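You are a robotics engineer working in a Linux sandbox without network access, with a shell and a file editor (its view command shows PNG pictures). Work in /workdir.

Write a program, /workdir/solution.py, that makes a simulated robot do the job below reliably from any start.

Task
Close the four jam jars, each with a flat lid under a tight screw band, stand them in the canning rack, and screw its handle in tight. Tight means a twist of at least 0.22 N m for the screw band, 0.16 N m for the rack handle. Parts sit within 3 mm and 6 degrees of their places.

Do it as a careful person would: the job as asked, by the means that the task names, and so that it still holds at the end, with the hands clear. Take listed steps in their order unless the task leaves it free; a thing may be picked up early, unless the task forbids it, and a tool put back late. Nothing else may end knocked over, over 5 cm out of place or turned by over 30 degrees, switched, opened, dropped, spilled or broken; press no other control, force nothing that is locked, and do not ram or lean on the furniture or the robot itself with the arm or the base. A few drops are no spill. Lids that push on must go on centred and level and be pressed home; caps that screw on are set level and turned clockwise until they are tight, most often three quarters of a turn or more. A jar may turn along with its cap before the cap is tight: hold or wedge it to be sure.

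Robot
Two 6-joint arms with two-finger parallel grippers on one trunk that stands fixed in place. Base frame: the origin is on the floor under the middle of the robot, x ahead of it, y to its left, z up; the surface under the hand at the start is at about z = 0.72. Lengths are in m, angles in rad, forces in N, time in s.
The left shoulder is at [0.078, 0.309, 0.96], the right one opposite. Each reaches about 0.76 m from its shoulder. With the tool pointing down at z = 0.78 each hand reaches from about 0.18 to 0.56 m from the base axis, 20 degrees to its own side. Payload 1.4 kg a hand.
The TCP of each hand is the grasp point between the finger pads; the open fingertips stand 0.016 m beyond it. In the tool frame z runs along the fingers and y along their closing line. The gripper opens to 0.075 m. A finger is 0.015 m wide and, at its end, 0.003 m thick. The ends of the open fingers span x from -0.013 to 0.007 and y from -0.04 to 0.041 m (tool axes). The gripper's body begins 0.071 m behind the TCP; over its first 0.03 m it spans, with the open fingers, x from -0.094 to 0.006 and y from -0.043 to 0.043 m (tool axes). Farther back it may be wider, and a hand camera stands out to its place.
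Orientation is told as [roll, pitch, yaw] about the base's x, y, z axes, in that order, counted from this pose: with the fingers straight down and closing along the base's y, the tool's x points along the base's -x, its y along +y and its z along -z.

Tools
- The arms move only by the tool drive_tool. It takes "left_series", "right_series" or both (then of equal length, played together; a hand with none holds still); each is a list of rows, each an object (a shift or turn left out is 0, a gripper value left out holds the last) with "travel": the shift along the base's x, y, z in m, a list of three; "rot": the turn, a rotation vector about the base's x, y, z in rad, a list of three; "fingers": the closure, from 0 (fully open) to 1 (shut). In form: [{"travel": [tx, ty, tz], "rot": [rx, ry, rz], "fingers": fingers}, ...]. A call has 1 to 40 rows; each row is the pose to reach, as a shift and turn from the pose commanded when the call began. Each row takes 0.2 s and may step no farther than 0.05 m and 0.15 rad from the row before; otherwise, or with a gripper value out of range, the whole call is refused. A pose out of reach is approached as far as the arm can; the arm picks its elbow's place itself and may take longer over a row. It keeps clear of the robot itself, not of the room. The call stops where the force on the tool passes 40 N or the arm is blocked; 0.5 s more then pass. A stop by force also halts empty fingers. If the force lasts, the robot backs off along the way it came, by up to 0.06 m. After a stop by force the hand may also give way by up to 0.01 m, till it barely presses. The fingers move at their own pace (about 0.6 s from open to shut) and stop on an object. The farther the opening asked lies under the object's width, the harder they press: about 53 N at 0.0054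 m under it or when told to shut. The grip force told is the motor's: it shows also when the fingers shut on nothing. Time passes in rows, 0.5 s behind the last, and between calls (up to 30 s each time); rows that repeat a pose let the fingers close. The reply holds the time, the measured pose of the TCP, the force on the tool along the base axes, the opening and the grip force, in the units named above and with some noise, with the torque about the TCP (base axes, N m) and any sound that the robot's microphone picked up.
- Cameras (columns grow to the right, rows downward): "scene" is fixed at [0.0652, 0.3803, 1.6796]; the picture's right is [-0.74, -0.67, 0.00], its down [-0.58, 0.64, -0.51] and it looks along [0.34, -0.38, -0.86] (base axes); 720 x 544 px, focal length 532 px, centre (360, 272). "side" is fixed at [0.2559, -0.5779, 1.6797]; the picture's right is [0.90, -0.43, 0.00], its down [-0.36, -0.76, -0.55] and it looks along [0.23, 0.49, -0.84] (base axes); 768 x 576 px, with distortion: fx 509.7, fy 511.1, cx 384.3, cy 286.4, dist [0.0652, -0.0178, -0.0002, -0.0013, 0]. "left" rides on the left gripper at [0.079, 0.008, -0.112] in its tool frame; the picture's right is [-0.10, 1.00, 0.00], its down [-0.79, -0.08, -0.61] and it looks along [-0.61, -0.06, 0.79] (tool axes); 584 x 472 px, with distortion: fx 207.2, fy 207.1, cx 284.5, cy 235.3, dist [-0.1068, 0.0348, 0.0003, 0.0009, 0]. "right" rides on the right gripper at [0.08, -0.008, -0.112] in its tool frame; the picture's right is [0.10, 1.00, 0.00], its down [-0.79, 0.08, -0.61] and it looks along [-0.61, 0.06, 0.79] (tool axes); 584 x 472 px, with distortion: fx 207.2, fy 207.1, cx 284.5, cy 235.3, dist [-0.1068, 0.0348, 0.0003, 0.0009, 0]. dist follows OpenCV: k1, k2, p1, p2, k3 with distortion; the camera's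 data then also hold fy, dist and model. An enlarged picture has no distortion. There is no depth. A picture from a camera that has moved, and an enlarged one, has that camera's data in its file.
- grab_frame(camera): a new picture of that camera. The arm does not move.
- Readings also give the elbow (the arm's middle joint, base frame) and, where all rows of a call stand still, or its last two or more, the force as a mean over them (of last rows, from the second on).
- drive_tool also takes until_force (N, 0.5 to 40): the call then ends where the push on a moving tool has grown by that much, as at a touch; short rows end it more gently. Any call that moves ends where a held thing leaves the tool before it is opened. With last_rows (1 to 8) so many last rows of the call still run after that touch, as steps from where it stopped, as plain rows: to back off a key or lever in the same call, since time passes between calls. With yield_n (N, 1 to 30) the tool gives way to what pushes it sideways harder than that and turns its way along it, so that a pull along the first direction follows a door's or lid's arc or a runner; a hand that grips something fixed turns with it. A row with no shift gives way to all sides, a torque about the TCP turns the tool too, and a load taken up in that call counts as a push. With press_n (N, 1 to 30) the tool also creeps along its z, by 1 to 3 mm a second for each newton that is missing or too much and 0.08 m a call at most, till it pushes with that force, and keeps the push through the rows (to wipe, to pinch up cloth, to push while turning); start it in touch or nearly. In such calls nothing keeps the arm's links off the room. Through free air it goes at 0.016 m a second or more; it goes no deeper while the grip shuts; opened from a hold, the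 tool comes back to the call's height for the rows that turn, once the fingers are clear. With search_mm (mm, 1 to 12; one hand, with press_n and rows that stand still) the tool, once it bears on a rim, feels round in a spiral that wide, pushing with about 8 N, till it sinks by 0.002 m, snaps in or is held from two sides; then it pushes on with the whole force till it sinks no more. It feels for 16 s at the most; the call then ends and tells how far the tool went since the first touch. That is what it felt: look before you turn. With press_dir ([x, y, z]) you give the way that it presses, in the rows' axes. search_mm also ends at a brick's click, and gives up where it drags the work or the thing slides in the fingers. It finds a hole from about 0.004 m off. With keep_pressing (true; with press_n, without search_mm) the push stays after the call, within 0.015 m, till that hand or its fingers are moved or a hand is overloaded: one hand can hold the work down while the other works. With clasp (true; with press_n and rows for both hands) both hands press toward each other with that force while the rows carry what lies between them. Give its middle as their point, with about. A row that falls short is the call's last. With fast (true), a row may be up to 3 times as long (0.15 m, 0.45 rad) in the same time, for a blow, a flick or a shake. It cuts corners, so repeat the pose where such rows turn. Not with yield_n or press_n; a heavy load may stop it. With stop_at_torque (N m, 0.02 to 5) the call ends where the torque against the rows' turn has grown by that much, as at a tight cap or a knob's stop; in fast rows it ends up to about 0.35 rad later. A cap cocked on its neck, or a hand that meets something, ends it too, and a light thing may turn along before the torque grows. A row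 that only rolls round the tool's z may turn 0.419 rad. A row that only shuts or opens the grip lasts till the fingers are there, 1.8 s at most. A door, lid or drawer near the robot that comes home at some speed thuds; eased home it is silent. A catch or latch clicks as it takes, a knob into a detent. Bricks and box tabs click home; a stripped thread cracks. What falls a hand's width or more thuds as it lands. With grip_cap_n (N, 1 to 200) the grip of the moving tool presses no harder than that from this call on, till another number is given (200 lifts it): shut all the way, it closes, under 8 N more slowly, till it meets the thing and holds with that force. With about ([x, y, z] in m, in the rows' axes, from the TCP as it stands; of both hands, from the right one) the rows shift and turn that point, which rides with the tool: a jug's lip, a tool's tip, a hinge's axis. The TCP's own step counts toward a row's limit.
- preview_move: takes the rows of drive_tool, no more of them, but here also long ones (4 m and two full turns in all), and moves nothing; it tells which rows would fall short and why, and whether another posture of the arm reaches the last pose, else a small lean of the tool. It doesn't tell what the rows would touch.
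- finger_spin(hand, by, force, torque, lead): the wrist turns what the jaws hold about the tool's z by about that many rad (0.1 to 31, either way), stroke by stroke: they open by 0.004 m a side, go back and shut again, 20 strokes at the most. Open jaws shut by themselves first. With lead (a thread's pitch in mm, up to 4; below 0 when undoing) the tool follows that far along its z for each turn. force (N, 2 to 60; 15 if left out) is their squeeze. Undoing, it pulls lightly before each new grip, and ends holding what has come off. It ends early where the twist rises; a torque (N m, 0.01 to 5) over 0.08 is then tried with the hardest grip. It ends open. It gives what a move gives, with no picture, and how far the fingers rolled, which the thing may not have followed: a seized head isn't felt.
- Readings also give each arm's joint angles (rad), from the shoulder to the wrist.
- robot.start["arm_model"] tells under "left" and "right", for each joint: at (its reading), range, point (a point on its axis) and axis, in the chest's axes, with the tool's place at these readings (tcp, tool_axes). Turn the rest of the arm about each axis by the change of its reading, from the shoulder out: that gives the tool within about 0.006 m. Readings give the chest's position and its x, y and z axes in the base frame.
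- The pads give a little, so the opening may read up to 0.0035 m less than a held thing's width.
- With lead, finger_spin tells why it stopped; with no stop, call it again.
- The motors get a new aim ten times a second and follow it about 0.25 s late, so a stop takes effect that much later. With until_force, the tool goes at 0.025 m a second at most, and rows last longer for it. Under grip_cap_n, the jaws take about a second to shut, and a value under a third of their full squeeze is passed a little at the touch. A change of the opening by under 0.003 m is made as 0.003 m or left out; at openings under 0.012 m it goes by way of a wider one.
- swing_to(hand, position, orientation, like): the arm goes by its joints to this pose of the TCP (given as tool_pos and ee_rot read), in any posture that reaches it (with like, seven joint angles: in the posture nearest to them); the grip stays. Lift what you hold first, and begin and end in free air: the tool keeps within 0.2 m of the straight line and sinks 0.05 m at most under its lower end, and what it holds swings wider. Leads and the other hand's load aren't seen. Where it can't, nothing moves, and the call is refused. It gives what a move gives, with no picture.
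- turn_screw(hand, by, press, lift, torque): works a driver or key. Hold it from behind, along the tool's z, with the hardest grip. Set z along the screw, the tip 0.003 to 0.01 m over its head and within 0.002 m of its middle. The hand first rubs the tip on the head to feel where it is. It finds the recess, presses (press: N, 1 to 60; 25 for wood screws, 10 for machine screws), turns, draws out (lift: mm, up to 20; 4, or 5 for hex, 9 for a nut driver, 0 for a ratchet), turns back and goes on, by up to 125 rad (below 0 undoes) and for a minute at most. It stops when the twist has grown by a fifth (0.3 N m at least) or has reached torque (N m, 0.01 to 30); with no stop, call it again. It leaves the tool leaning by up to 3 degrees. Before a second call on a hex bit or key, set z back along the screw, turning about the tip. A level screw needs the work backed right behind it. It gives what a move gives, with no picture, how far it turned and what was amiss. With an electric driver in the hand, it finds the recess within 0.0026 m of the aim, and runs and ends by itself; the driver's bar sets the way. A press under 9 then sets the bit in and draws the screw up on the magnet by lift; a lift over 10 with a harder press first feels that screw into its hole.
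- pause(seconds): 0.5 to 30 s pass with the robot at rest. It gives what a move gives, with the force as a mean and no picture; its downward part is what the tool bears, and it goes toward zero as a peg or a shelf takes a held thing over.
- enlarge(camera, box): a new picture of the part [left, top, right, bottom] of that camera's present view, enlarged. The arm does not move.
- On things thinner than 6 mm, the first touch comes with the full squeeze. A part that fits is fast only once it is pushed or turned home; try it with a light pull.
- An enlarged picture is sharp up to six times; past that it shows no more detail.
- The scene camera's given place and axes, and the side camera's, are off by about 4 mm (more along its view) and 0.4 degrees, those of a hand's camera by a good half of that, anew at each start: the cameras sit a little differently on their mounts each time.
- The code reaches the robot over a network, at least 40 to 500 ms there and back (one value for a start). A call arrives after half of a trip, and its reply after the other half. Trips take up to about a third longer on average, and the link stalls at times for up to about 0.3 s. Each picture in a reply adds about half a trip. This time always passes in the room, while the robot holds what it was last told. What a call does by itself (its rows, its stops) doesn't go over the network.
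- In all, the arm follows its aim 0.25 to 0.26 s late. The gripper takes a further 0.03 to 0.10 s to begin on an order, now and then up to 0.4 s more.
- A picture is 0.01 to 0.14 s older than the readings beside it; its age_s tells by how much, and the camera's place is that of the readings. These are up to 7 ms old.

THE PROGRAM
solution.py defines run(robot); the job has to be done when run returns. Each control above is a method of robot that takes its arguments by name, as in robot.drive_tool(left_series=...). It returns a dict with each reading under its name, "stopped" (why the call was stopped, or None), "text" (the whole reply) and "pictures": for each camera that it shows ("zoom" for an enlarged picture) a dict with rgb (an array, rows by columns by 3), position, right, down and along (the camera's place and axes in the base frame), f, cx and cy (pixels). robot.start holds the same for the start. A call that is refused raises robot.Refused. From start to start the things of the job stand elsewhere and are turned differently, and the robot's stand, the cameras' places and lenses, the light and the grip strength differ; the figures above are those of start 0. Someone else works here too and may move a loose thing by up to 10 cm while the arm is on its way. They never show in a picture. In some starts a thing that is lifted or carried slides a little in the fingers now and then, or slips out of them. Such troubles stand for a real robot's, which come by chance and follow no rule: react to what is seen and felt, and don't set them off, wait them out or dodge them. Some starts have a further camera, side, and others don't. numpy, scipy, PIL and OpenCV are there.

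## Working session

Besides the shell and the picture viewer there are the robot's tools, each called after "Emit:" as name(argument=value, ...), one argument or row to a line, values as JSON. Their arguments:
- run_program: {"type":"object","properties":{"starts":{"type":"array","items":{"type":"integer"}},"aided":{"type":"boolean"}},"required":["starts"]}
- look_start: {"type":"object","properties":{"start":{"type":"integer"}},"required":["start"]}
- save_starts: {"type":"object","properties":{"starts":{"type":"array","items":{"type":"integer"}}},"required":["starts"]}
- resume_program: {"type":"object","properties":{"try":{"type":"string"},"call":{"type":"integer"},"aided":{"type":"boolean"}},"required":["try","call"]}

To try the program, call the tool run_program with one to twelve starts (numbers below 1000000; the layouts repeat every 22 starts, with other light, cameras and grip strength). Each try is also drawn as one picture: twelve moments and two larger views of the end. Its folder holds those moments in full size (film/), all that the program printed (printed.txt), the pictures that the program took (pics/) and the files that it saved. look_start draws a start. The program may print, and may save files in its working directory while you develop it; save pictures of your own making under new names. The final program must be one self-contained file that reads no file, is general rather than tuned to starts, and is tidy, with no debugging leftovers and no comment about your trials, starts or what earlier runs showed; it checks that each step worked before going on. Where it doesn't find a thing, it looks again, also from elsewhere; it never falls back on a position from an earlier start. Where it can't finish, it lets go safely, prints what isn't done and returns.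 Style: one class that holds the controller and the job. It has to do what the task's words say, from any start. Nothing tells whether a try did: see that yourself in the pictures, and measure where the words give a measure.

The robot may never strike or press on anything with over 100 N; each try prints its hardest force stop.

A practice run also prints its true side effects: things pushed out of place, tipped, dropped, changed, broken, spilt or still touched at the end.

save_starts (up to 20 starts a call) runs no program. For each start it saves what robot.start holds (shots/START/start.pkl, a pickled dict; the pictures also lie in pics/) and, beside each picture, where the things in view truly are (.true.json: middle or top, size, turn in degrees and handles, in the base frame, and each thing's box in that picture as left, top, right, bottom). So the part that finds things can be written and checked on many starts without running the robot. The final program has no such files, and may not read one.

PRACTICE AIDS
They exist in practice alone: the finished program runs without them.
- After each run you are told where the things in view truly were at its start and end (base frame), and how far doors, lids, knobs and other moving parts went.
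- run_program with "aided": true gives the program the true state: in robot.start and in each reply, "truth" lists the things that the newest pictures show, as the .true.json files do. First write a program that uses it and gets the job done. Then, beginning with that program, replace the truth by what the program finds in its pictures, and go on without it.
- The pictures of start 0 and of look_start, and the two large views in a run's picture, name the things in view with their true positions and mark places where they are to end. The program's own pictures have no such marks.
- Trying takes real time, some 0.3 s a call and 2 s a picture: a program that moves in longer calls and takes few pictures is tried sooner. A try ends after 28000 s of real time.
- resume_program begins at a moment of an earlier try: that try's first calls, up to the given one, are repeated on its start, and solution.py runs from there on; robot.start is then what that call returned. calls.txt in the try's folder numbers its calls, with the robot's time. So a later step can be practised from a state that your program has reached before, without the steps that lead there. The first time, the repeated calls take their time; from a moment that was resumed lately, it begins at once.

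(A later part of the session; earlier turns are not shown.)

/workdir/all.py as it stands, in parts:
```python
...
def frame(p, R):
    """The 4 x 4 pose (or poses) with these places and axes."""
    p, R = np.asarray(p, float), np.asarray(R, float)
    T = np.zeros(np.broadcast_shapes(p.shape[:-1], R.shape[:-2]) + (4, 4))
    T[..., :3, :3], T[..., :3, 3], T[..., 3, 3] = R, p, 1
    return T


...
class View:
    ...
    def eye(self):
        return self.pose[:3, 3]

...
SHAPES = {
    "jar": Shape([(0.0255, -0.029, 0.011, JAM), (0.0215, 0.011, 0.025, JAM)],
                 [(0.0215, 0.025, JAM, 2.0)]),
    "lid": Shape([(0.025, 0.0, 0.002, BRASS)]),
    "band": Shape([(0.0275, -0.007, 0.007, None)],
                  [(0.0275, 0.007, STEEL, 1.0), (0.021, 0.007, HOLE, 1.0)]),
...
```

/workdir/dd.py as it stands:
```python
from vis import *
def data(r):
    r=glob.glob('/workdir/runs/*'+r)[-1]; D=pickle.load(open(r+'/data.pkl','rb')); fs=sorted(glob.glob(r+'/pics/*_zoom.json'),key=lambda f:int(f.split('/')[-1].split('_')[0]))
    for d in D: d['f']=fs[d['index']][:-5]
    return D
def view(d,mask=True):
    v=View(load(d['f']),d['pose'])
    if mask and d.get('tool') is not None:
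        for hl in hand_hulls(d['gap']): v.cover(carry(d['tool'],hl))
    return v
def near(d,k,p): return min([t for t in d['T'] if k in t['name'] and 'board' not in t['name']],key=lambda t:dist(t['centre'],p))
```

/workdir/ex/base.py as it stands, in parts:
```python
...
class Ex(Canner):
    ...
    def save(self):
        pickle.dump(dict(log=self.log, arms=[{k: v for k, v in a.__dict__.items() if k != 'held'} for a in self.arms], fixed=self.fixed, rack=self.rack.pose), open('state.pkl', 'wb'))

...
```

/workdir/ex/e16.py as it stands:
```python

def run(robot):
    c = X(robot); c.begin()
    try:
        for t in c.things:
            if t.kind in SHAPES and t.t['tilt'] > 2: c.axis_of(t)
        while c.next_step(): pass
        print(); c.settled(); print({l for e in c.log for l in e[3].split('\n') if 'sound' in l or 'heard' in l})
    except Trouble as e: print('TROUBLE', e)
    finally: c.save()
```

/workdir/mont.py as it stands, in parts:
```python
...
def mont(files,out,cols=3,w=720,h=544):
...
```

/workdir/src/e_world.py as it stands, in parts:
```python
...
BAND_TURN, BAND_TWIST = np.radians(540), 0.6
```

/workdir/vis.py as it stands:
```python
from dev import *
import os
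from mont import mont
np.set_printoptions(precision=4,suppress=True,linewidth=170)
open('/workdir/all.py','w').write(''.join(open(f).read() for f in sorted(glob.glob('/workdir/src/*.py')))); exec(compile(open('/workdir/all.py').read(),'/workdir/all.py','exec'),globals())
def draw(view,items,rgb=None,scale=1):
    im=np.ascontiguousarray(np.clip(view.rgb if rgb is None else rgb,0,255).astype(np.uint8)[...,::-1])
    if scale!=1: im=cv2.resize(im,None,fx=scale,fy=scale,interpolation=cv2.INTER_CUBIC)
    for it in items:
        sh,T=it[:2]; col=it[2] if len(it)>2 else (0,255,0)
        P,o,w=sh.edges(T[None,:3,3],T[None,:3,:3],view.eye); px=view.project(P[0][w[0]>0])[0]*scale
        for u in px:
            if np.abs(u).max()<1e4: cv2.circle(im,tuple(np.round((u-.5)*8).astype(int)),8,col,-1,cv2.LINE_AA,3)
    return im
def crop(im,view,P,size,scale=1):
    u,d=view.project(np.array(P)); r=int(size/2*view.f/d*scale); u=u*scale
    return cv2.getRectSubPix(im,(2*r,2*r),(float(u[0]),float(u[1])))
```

View /workdir/v/m.png

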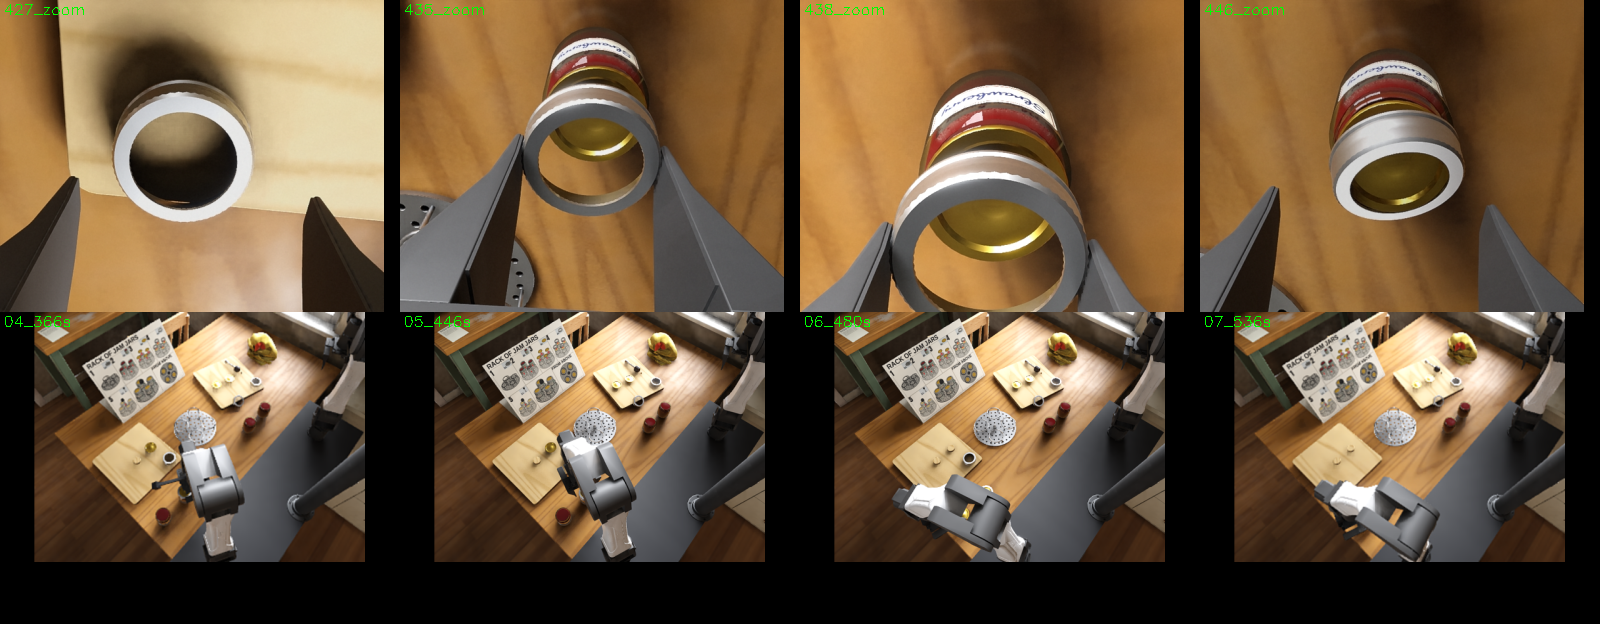

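```bash
cd /workdir
sed -i "s/if k != 'held'}/if k not in ('held', 'pinch')}/" ex/base.py
cat > t16.py <<'E'
from dd import *
R=[r for r in sorted(glob.glob('runs/*/data.pkl')) if os.path.getsize(r)>1000]; A=[d for r in R for d in data(r.split('/')[1])]
import collections; print(collections.Counter((d['tag'],d['kind'],d['stage'],d['held'] and d['held'][0]) for d in A))
ims=[]
def show(d,k):
    v=view(d); t=d['t']; P=frame(t['centre'],np.eye(3) if t['tilt']<3 else d['guess'][:3,:3]); ims.append(crop(draw(v,[(SHAPES[k],P)]),v,P[:3,3],.1))
J=[d for d in A if d['kind']=='jar' and d['stage']==0]
for d in J[:7]+J[9:14]: show(d,'jar')
mont(ims,'v/m.png',4,400,400)
E
python3 t16.py
```

```text
Counter({('sight', 'jar', 2, None): 20, ('sight', 'jar', 0, None): 12, ('held', 'jar', 0, 'jar'): 6, ('sight', 'handle', 0, None): 6, ('sight', 'lid', 0, None): 5, ('held', 'lid', 0, 'lid'): 4, ('sight', 'jar', 0, 'lid'): 4, ('lidded', 'lid', 0, None): 4, ('sight', 'band', 0, None): 4, ('held', 'band', 0, 'band'): 4, ('sight', 'jar', 1, 'band'): 4, ('held', 'handle', 0, 'handle'): 4, ('sight', 'rack', 0, 'handle'): 3, ('over', 'handle', 0, 'handle'): 3, ('down', 'handle', 0, 'handle'): 3, ('sight', 'jar', 3, None): 1, ('held', 'jar', 3, 'jar'): 1, ('sight', 'rack', 0, 'jar'): 1, ('laid', 'handle', 0, None): 1})
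```

View /workdir/v/m.png

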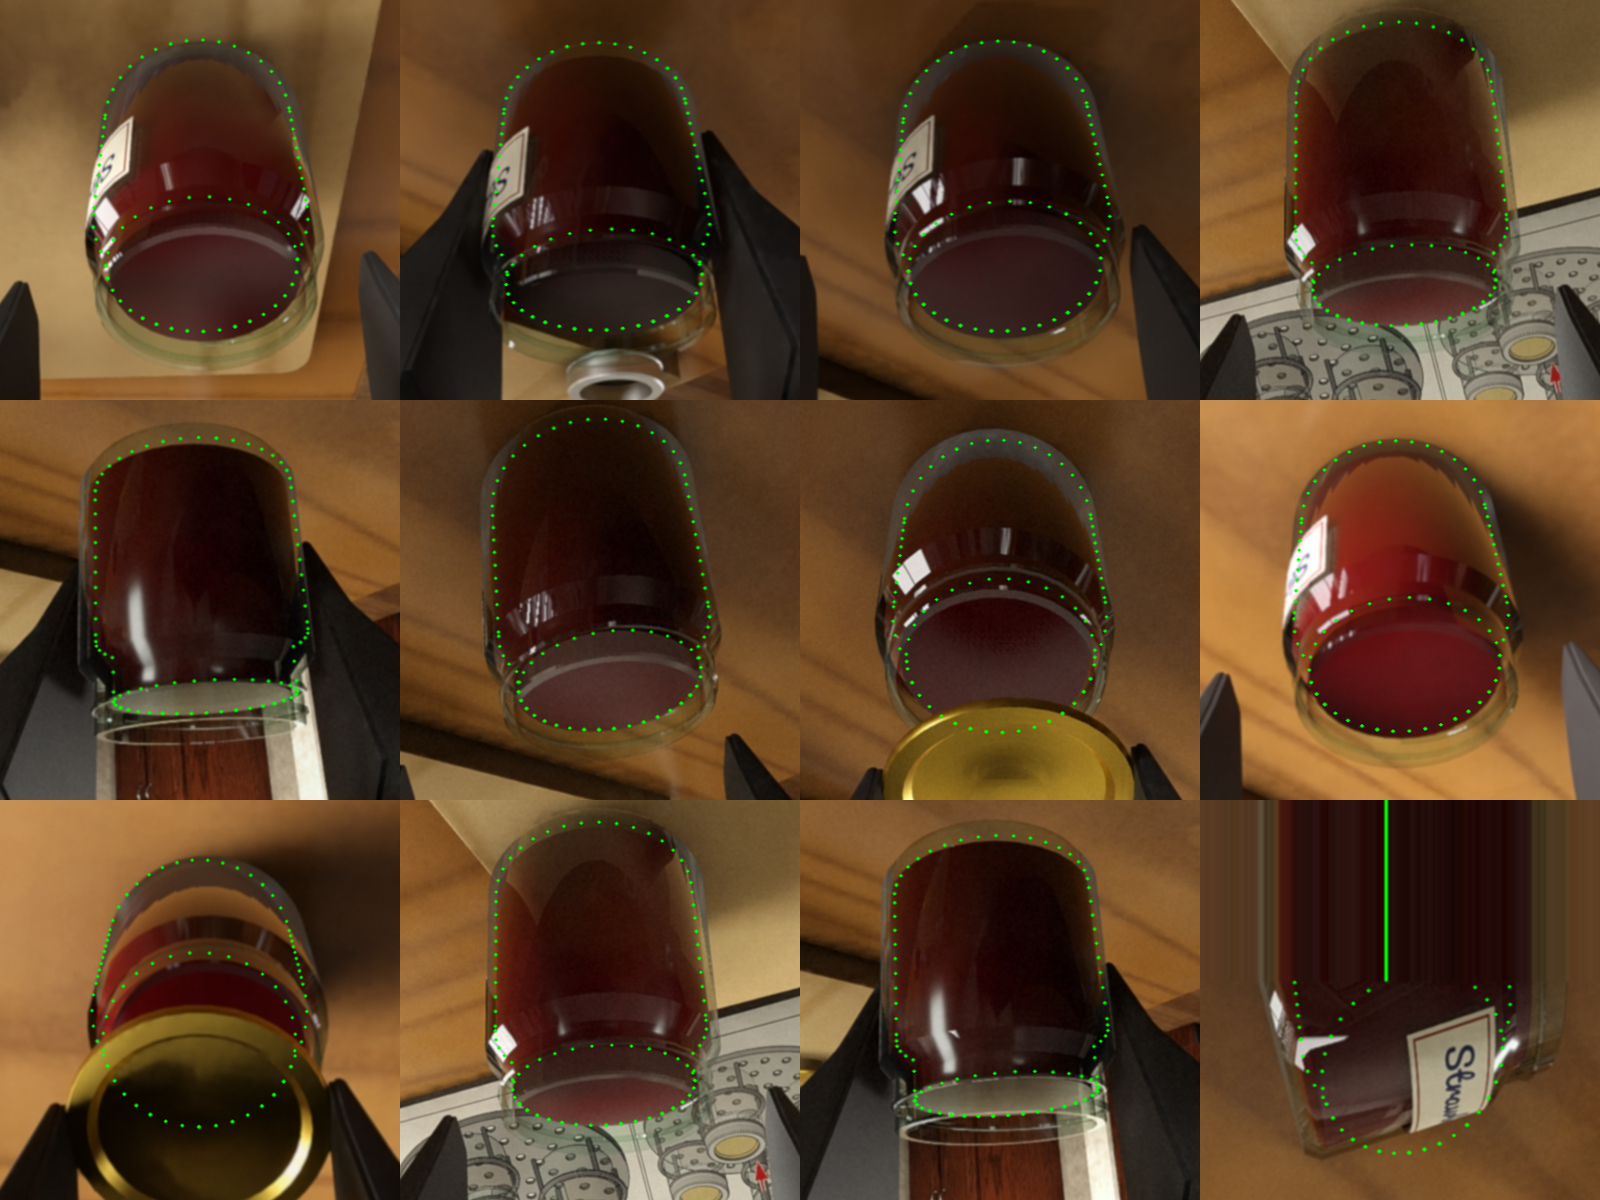

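```bash
cd /workdir; wc -l src/*.py ex/base.py ex/e16.py; cat src/a_geom.py src/b_see.py src/c_shapes.py
```

```text
   73 src/a_geom.py
  210 src/b_see.py
   37 src/c_shapes.py
  202 src/d_arm.py
   86 src/e2_find.py
  133 src/e_world.py
  135 src/f_ctl.py
   80 src/g_cal.py
   40 src/h_plan.py
  216 src/i_pick.py
   95 src/j_job.py
   95 ex/base.py
   10 ex/e16.py
 1412 total
"""Closes four jam jars, stands them in the canning rack and screws in the rack's handle."""
from collections import namedtuple

import cv2
import numpy as np
from scipy.optimize import least_squares
from scipy.spatial.transform import Rotation

UP = np.array([0.0, 0.0, 1.0])
TABLE_Z, RACK_Z, BOARD_Z = 0.72, 0.724, 0.736


# ---------------------------------------------------------------- geometry

def unit(v):
    v = np.asarray(v, float)
    return v / np.maximum(np.linalg.norm(v, axis=-1, keepdims=True), 1e-12)


def dist(a, b=0.0):
    return float(np.linalg.norm(np.subtract(a, b)))


def rot(v):
    return Rotation.from_rotvec(np.reshape(v, (-1, 3))).as_matrix().reshape(np.shape(v) + (3,))


def rotvec(R):
    return Rotation.from_matrix(np.reshape(R, (-1, 3, 3))).as_rotvec().reshape(np.shape(R)[:-1])


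def euler(order, *angles):
    angles = np.stack(np.broadcast_arrays(*angles), -1)
    return Rotation.from_euler(order, angles.reshape(-1, 3)).as_matrix().reshape(angles.shape + (3,))


def heading(angle):
    return np.stack([np.cos(angle), np.sin(angle), np.zeros_like(angle)], -1)


def between(a, b):
    """The angle between two unit vectors."""
    return float(np.arccos(np.clip(np.dot(a, b), -1, 1)))


def align(a, b):
    """The shortest turn that takes unit vector a to unit vector b."""
    return rot(unit(np.cross(a, b) + 1e-9 * np.cross(a, [0.6, 0.8, 0.0])) * between(a, b))


def frame(p, R):
    """The 4 x 4 pose (or poses) with these places and axes."""
    p, R = np.asarray(p, float), np.asarray(R, float)
    T = np.zeros(np.broadcast_shapes(p.shape[:-1], R.shape[:-2]) + (4, 4))
    T[..., :3, :3], T[..., :3, 3], T[..., 3, 3] = R, p, 1
    return T


def inverse(T):
    return np.linalg.inv(T)


def carry(T, points):
    return np.asarray(points) @ T[:3, :3].T + T[:3, 3]


def shifted(T, shift):
    return frame(T[:3, 3] + shift, T[:3, :3])


def turned(T, turn, about):
    R = rot(turn)
    return frame(about + R @ (T[:3, 3] - about), R @ T[:3, :3])


# ---------------------------------------------------------------- seeing

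RED, GOLD, GREY, LIGHT = range(4)


class View:
    """A distortion-free picture, its camera's pose and its colour features."""

    def __init__(self, picture, pose=None):
        self.pose = camera_pose(picture) if pose is None else pose
        self.f, self.middle = picture["f"], np.array([picture["cx"], picture["cy"]])
        self.rgb = cv2.GaussianBlur(picture["rgb"].astype(np.float32), (0, 0), 0.7)
        self.size = np.array(self.rgb.shape[1::-1])
        r, g, b = np.log(np.moveaxis(self.rgb, -1, 0) + 10)
        red, gold = (r - g) - 0.5 * (g - b), (g - b) - 1.5 * (r - g)
        red, gold = (np.maximum(a - np.clip(np.median(a[::8, ::8]), -0.3, 0.4), 0) for a in (red, gold))
        self.features = np.dstack([np.log1p(3 * red), gold, b - r, (r + g + b) / 3])
        self.clear = np.zeros(self.rgb.shape[:2], np.uint8)
        self.clear[2:-2, 2:-2] = 1

    @property
    def eye(self):
        return self.pose[:3, 3]

    def project(self, points):
        """The pixel places and depths of points."""
        local = (points - self.eye) @ self.pose[:3, :3]
        depth = np.maximum(local[..., 2], 1e-3)
        return self.middle + self.f * local[..., :2] / depth[..., None], depth

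    def rays(self, pixels):
        flat = (np.asarray(pixels, float) - self.middle) / self.f
        return unit(np.concatenate([flat, np.ones_like(flat[..., :1])], -1) @ self.pose[:3, :3].T)

    def shows(self, pixels):
        column, row = np.moveaxis(np.clip(pixels, 0, self.size - 1).astype(int), -1, 0)
        return self.clear[row, column] > 0

    def cover(self, points):
        """Leaves out what lies behind the convex body with these corners."""
        pixels = np.clip(self.project(points)[0], -20000, 20000).astype(np.int32)
        cv2.fillConvexPoly(self.clear, cv2.convexHull(pixels), 0)

    def read(self, image, pixels):
        grid = (pixels - 0.5).astype(np.float32).reshape(-1, pixels.shape[-2], 2)
        values = cv2.remap(image, grid, None, cv2.INTER_LINEAR, borderMode=cv2.BORDER_REPLICATE)
        return values.reshape(pixels.shape[:-1] + (-1,))


def camera_pose(picture):
    axes = np.column_stack([picture["right"], picture["down"], picture["along"]])
    return frame(picture["position"], Rotation.from_matrix(axes).as_matrix())


def cue(red=0.0, gold=0.0, grey=0.0, light=0.0):
    """Weights that make the step in the features across an edge (inside less outside) about 1."""
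    return np.array([red, gold, grey, light])


class Shape:
    """A round part: the outline of a stack of cylinders and the circles on their faces.

    cylinders: (radius, bottom, top, cue); circles: (radius, height, cue, weight).
    """

    def __init__(self, cylinders, circles=(), pitch=0.004):
        self.solids = np.array([c[:3] for c in cylinders])
        rows = []
        for r, low, high, colour in cylinders:
            if colour is None:
                continue
            rows += [(r, h, a, 0, 1, (low + high) / 2, 1.0, *colour)
                     for h in (low, high) for a in self.spread(r, pitch)]
            count = int((high - low) / pitch)
            rows += [(r, h, 0, side, 1, h, 1.0, *colour) for side in (-1, 1)
                     for h in low + (np.arange(count) + 0.5) * (high - low) / max(count, 1)]
        for r, h, colour, weight in circles:
            rows += [(r, h, a, 0, 0, h, weight, *colour) for a in self.spread(r, pitch)]
        rows = np.array(rows)
        self.r, self.h, self.angle, self.side, self.outline, self.core, self.weight = rows.T[:7]
        self.cues = rows[:, 7:]

    @staticmethod
    def spread(radius, pitch):
        count = max(8, int(2 * np.pi * radius / pitch))
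        return (np.arange(count) + 0.5) * 2 * np.pi / count

    def edges(self, places, turns, eye):
        """For each pose: edge points, their outward directions across the line of sight, weights."""
        axis = turns[:, :, 2]
        height = np.sum((eye - places) * axis, -1, keepdims=True)
        radial = eye - places - height * axis
        reach = np.linalg.norm(radial, axis=-1, keepdims=True) + 1e-9
        first = unit(radial + 1e-9 * turns[:, :, 0])
        angle = self.angle + self.side * np.arccos(np.minimum(self.r / reach, 1))
        cos, sin = np.cos(angle), np.sin(angle)
        local = np.stack([self.r * cos, self.r * sin, self.h + 0 * cos], -1)
        sight = np.stack([reach, 0 * reach, height], -1) - local
        along = np.where(self.side[:, None] == 0, np.stack([-sin, cos, 0 * cos], -1), UP)
        out = unit(np.cross(sight, along))
        out *= np.sign(np.sum(out * (local - self.core[:, None] * UP), -1, keepdims=True))
        weight = self.weight * ((self.side == 0) | (reach > self.r)) * ~self.hidden(local, sight)
        weight = weight * np.linalg.norm(np.cross(unit(sight), along), axis=-1)
        axes = np.stack([first, np.cross(axis, first), axis], 1)
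        return places[:, None] + local @ axes, out @ axes, weight

    def hidden(self, local, sight):
        hidden = np.zeros(local.shape[:-1], bool)
        rise = np.where(np.abs(sight[..., 2]) < 1e-9, 1e-9, sight[..., 2])
        flat, run = local[..., :2], sight[..., :2]
        nearest = -np.sum(flat * run, -1) / (np.sum(run * run, -1) + 1e-12)
        for r, low, high in self.solids:
            a, b = (low + 1e-4 - local[..., 2]) / rise, (high - 1e-4 - local[..., 2]) / rise
            start, end = np.minimum(a, b), np.maximum(a, b)
            start = np.where(self.outline > 0, start, np.maximum(start, 0))
            gap = np.linalg.norm(flat + run * np.clip(nearest, start, end)[..., None], axis=-1)
            hidden |= (start < end) & (gap < r - 5e-5)
        return hidden


class Pattern:
    """Edges that are fixed on a thing, given as outlines with the direction of their outside."""

    def __init__(self, starts, ends, outs, colour, count=1):
        starts, ends = np.array(starts), np.array(ends)
        shares = (np.arange(count) + 0.5)[:, None, None] / count
        self.points = (starts + shares * (ends - starts)).reshape(-1, 3)
        self.alongs, self.outs = np.tile(ends - starts, (count, 1)), np.tile(outs, (count, 1))
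        self.cues = np.tile(colour, (len(self.points), 1))

    def edges(self, places, turns, eye):
        axes = turns.transpose(0, 2, 1)
        points = places[:, None] + self.points @ axes
        out = unit(np.cross(eye - points, self.alongs @ axes))
        out *= np.sign(np.sum(out * (self.outs @ axes), -1, keepdims=True))
        return points, out, np.ones(points.shape[:2])


def contrast(shape, places, turns, view, width):
    """How plainly the edges of each pose show (up to 1), and which share of them is in view."""
    points, out, weight = shape.edges(places, turns, view.eye)
    inner, outer = view.project(points - width * out)[0], view.project(points + width * out)[0]
    step = np.sum((view.read(view.features, inner) - view.read(view.features, outer)) * shape.cues, -1)
    seen = weight * view.shows(inner) * view.shows(outer)
    total = seen.sum(-1) + 1e-9
    return np.sum(seen * np.clip(step, -0.5, 1), -1) / total, total / (weight.sum(-1) + 1e-9)


def edge_equations(shape, pose, view, width):
    """Normal equations for the shift and turn that bring the shape's edges onto those seen."""
    points, out, weight = (a[0] for a in shape.edges(pose[None, :3, 3], pose[None, :3, :3], view.eye))
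    keep = weight > 0
    points, out, weight, cues = points[keep], out[keep], weight[keep], shape.cues[keep]
    width = max(width, 2.5 * dist(pose[:3, 3], view.eye) / view.f)
    offsets = np.linspace(-1.6, 1.6, 17) * width
    pixels = view.project(points[:, None] + offsets[:, None] * out[:, None])[0]
    level = np.sum(view.read(view.features, pixels) * cues[:, None], -1)
    colours = view.read(view.rgb, pixels)
    drop = np.maximum(level[:, :-2] - level[:, 2:], 0) * np.exp(-0.5 * (offsets[1:-1] / width) ** 2)
    mass = drop * np.linalg.norm(colours[:, :-2] - colours[:, 2:], axis=-1) + 1e-9
    mass /= mass.sum(1, keepdims=True)
    miss = mass @ offsets[1:-1]
    spread = mass @ offsets[1:-1] ** 2 - miss ** 2
    weight = weight * view.shows(pixels).all(1) * np.clip(2.5 * drop.max(1), 0, 1) ** 2
    weight = weight / (1 + (miss / (0.5 * width)) ** 2) / (spread + (0.3 * width) ** 2)
    rows = np.hstack([out, np.cross(points - pose[:3, 3], out)])
    return rows.T @ (weight[:, None] * rows), rows.T @ (weight * miss)


def fit(shape, pose, views, prior, slack, widths=(0.003, 0.002, 0.001, 0.0005)):
    """Draws a pose onto the edges in the views; slack is how far it may stray from the prior."""
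    stiffness = np.diag(1 / np.square(slack))
    for width in np.repeat(widths, 4):
        normal = stiffness.copy()
        pull = stiffness @ np.r_[prior[:3, 3] - pose[:3, 3], rotvec(prior[:3, :3] @ pose[:3, :3].T)]
        for view in views:
            A, b = edge_equations(shape, pose, view, width)
            normal, pull = normal + A, pull + b
        step = np.linalg.solve(normal, pull)
        pose = frame(pose[:3, 3] + step[:3], rot(step[3:]) @ pose[:3, :3])
    return pose


def judge(shape, pose, views, width=0.001):
    """The contrast of one pose, as a mean over the views by how much of it each shows."""
    found = [contrast(shape, pose[None, :3, 3], pose[None, :3, :3], view,
                      max(width, 1.5 * dist(pose[:3, 3], view.eye) / view.f)) for view in views]
    score, share = np.array(found)[..., 0].T
    return float(score @ share / max(share.sum(), 0.7))


def scatter(pose, slack, count):
    """Poses drawn at random round one."""
    noise = np.random.default_rng(count).uniform(-1, 1, (count, 6)) * slack
    noise[0] = 0
    return pose[:3, 3] + noise[:, :3], rot(noise[:, 3:]) @ pose[:3, :3]


def search(shape, places, turns, views, slack, width=0.003, tries=4):
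    """Refines the most promising of many poses; gives the best one and its contrast."""
    scores = 0
    for view in views:
        score, share = contrast(shape, places, turns, view, width)
        scores = scores + score * np.minimum(1, share / 0.7)
    starts = [frame(places[i], turns[i]) for i in np.argsort(-scores)[:tries]]
    widths = np.geomspace(width, 0.0005, 4)
    poses = [fit(shape, start, views, start, slack, widths) for start in starts]
    return max(((pose, judge(shape, pose, views)) for pose in poses), key=lambda found: found[1])


JAM, BRASS, STEEL = cue(red=1.2, light=-0.4), cue(gold=1.8), cue(grey=2.5)
HOLE, KNOB = cue(grey=-0.8, light=-0.6), cue(grey=1.4, light=-0.45)
SHAPES = {
    "jar": Shape([(0.0255, -0.029, 0.011, JAM), (0.0215, 0.011, 0.025, JAM)],
                 [(0.0215, 0.025, JAM, 2.0)]),
    "lid": Shape([(0.025, 0.0, 0.002, BRASS)]),
    "band": Shape([(0.0275, -0.007, 0.007, None)],
                  [(0.0275, 0.007, STEEL, 1.0), (0.021, 0.007, HOLE, 1.0)]),
    "handle": Shape([(0.008, -0.051, -0.035, STEEL), (0.004, -0.035, 0.025, STEEL),
                     (0.0155, 0.028, 0.046, KNOB), (0.011, 0.046, 0.051, KNOB)], pitch=0.003),
}
PLATE = Shape([(0.098, -0.004, 0.0, STEEL)], pitch=0.012)
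HOLE_PLACES = np.vstack([r * heading(np.arange(n) * 2 * np.pi / n)
                         for r, n in ((0.026, 8), (0.046, 16), (0.066, 20), (0.085, 28))])
HOLE_RIM = np.tile(heading(np.arange(6) * np.pi / 3), (len(HOLE_PLACES), 1))
HOLE_EDGES = np.repeat(HOLE_PLACES, 6, 0) + 0.003 * HOLE_RIM
HOLES = Pattern(HOLE_EDGES - 1e-4 * np.cross(UP, HOLE_RIM), HOLE_EDGES + 1e-4 * np.cross(UP, HOLE_RIM),
                HOLE_RIM, cue(light=-0.9))


def finger_outline(gap):
    """The edges of both fingertips as the hand's own camera sees them, in the tool's frame."""
    line = np.array([(-17.5, 0, 3), (-4, 0, 15), (6, 0, 15), (6, 2.5, 15), (6, 4.7, 3), (6, 7, -10)]) / 1000
    line[:, 1] += gap / 2
    outs = np.array([(0, -1, 0), (0, -1, 0), (0, 0, 1), (0, 1, 0), (0, 1, 0)])
    starts, ends, outs = (np.vstack([a, a * [1, -1, 1]]) for a in (line[:-1], line[1:], outs))
    return Pattern(starts, ends, outs, KNOB, count=8)


def fit_rack(views, guess, shift, turn, yaw):
    """The rack's pose near a guess: first by its plate's rim, then by the pattern of its holes."""
    slack = np.array([shift, shift, shift, turn, turn, 1e-4])
    pose, _ = search(PLATE, *scatter(guess, slack, 800), views, slack, width=0.008, tries=2)
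    fine = [0.002, 0.002, 0.001, 0.01, 0.01, yaw]
    return search(HOLES, *scatter(pose, fine, 300), views, slack + [0, 0, 0, 0, 0, 0.05], tries=2)
```

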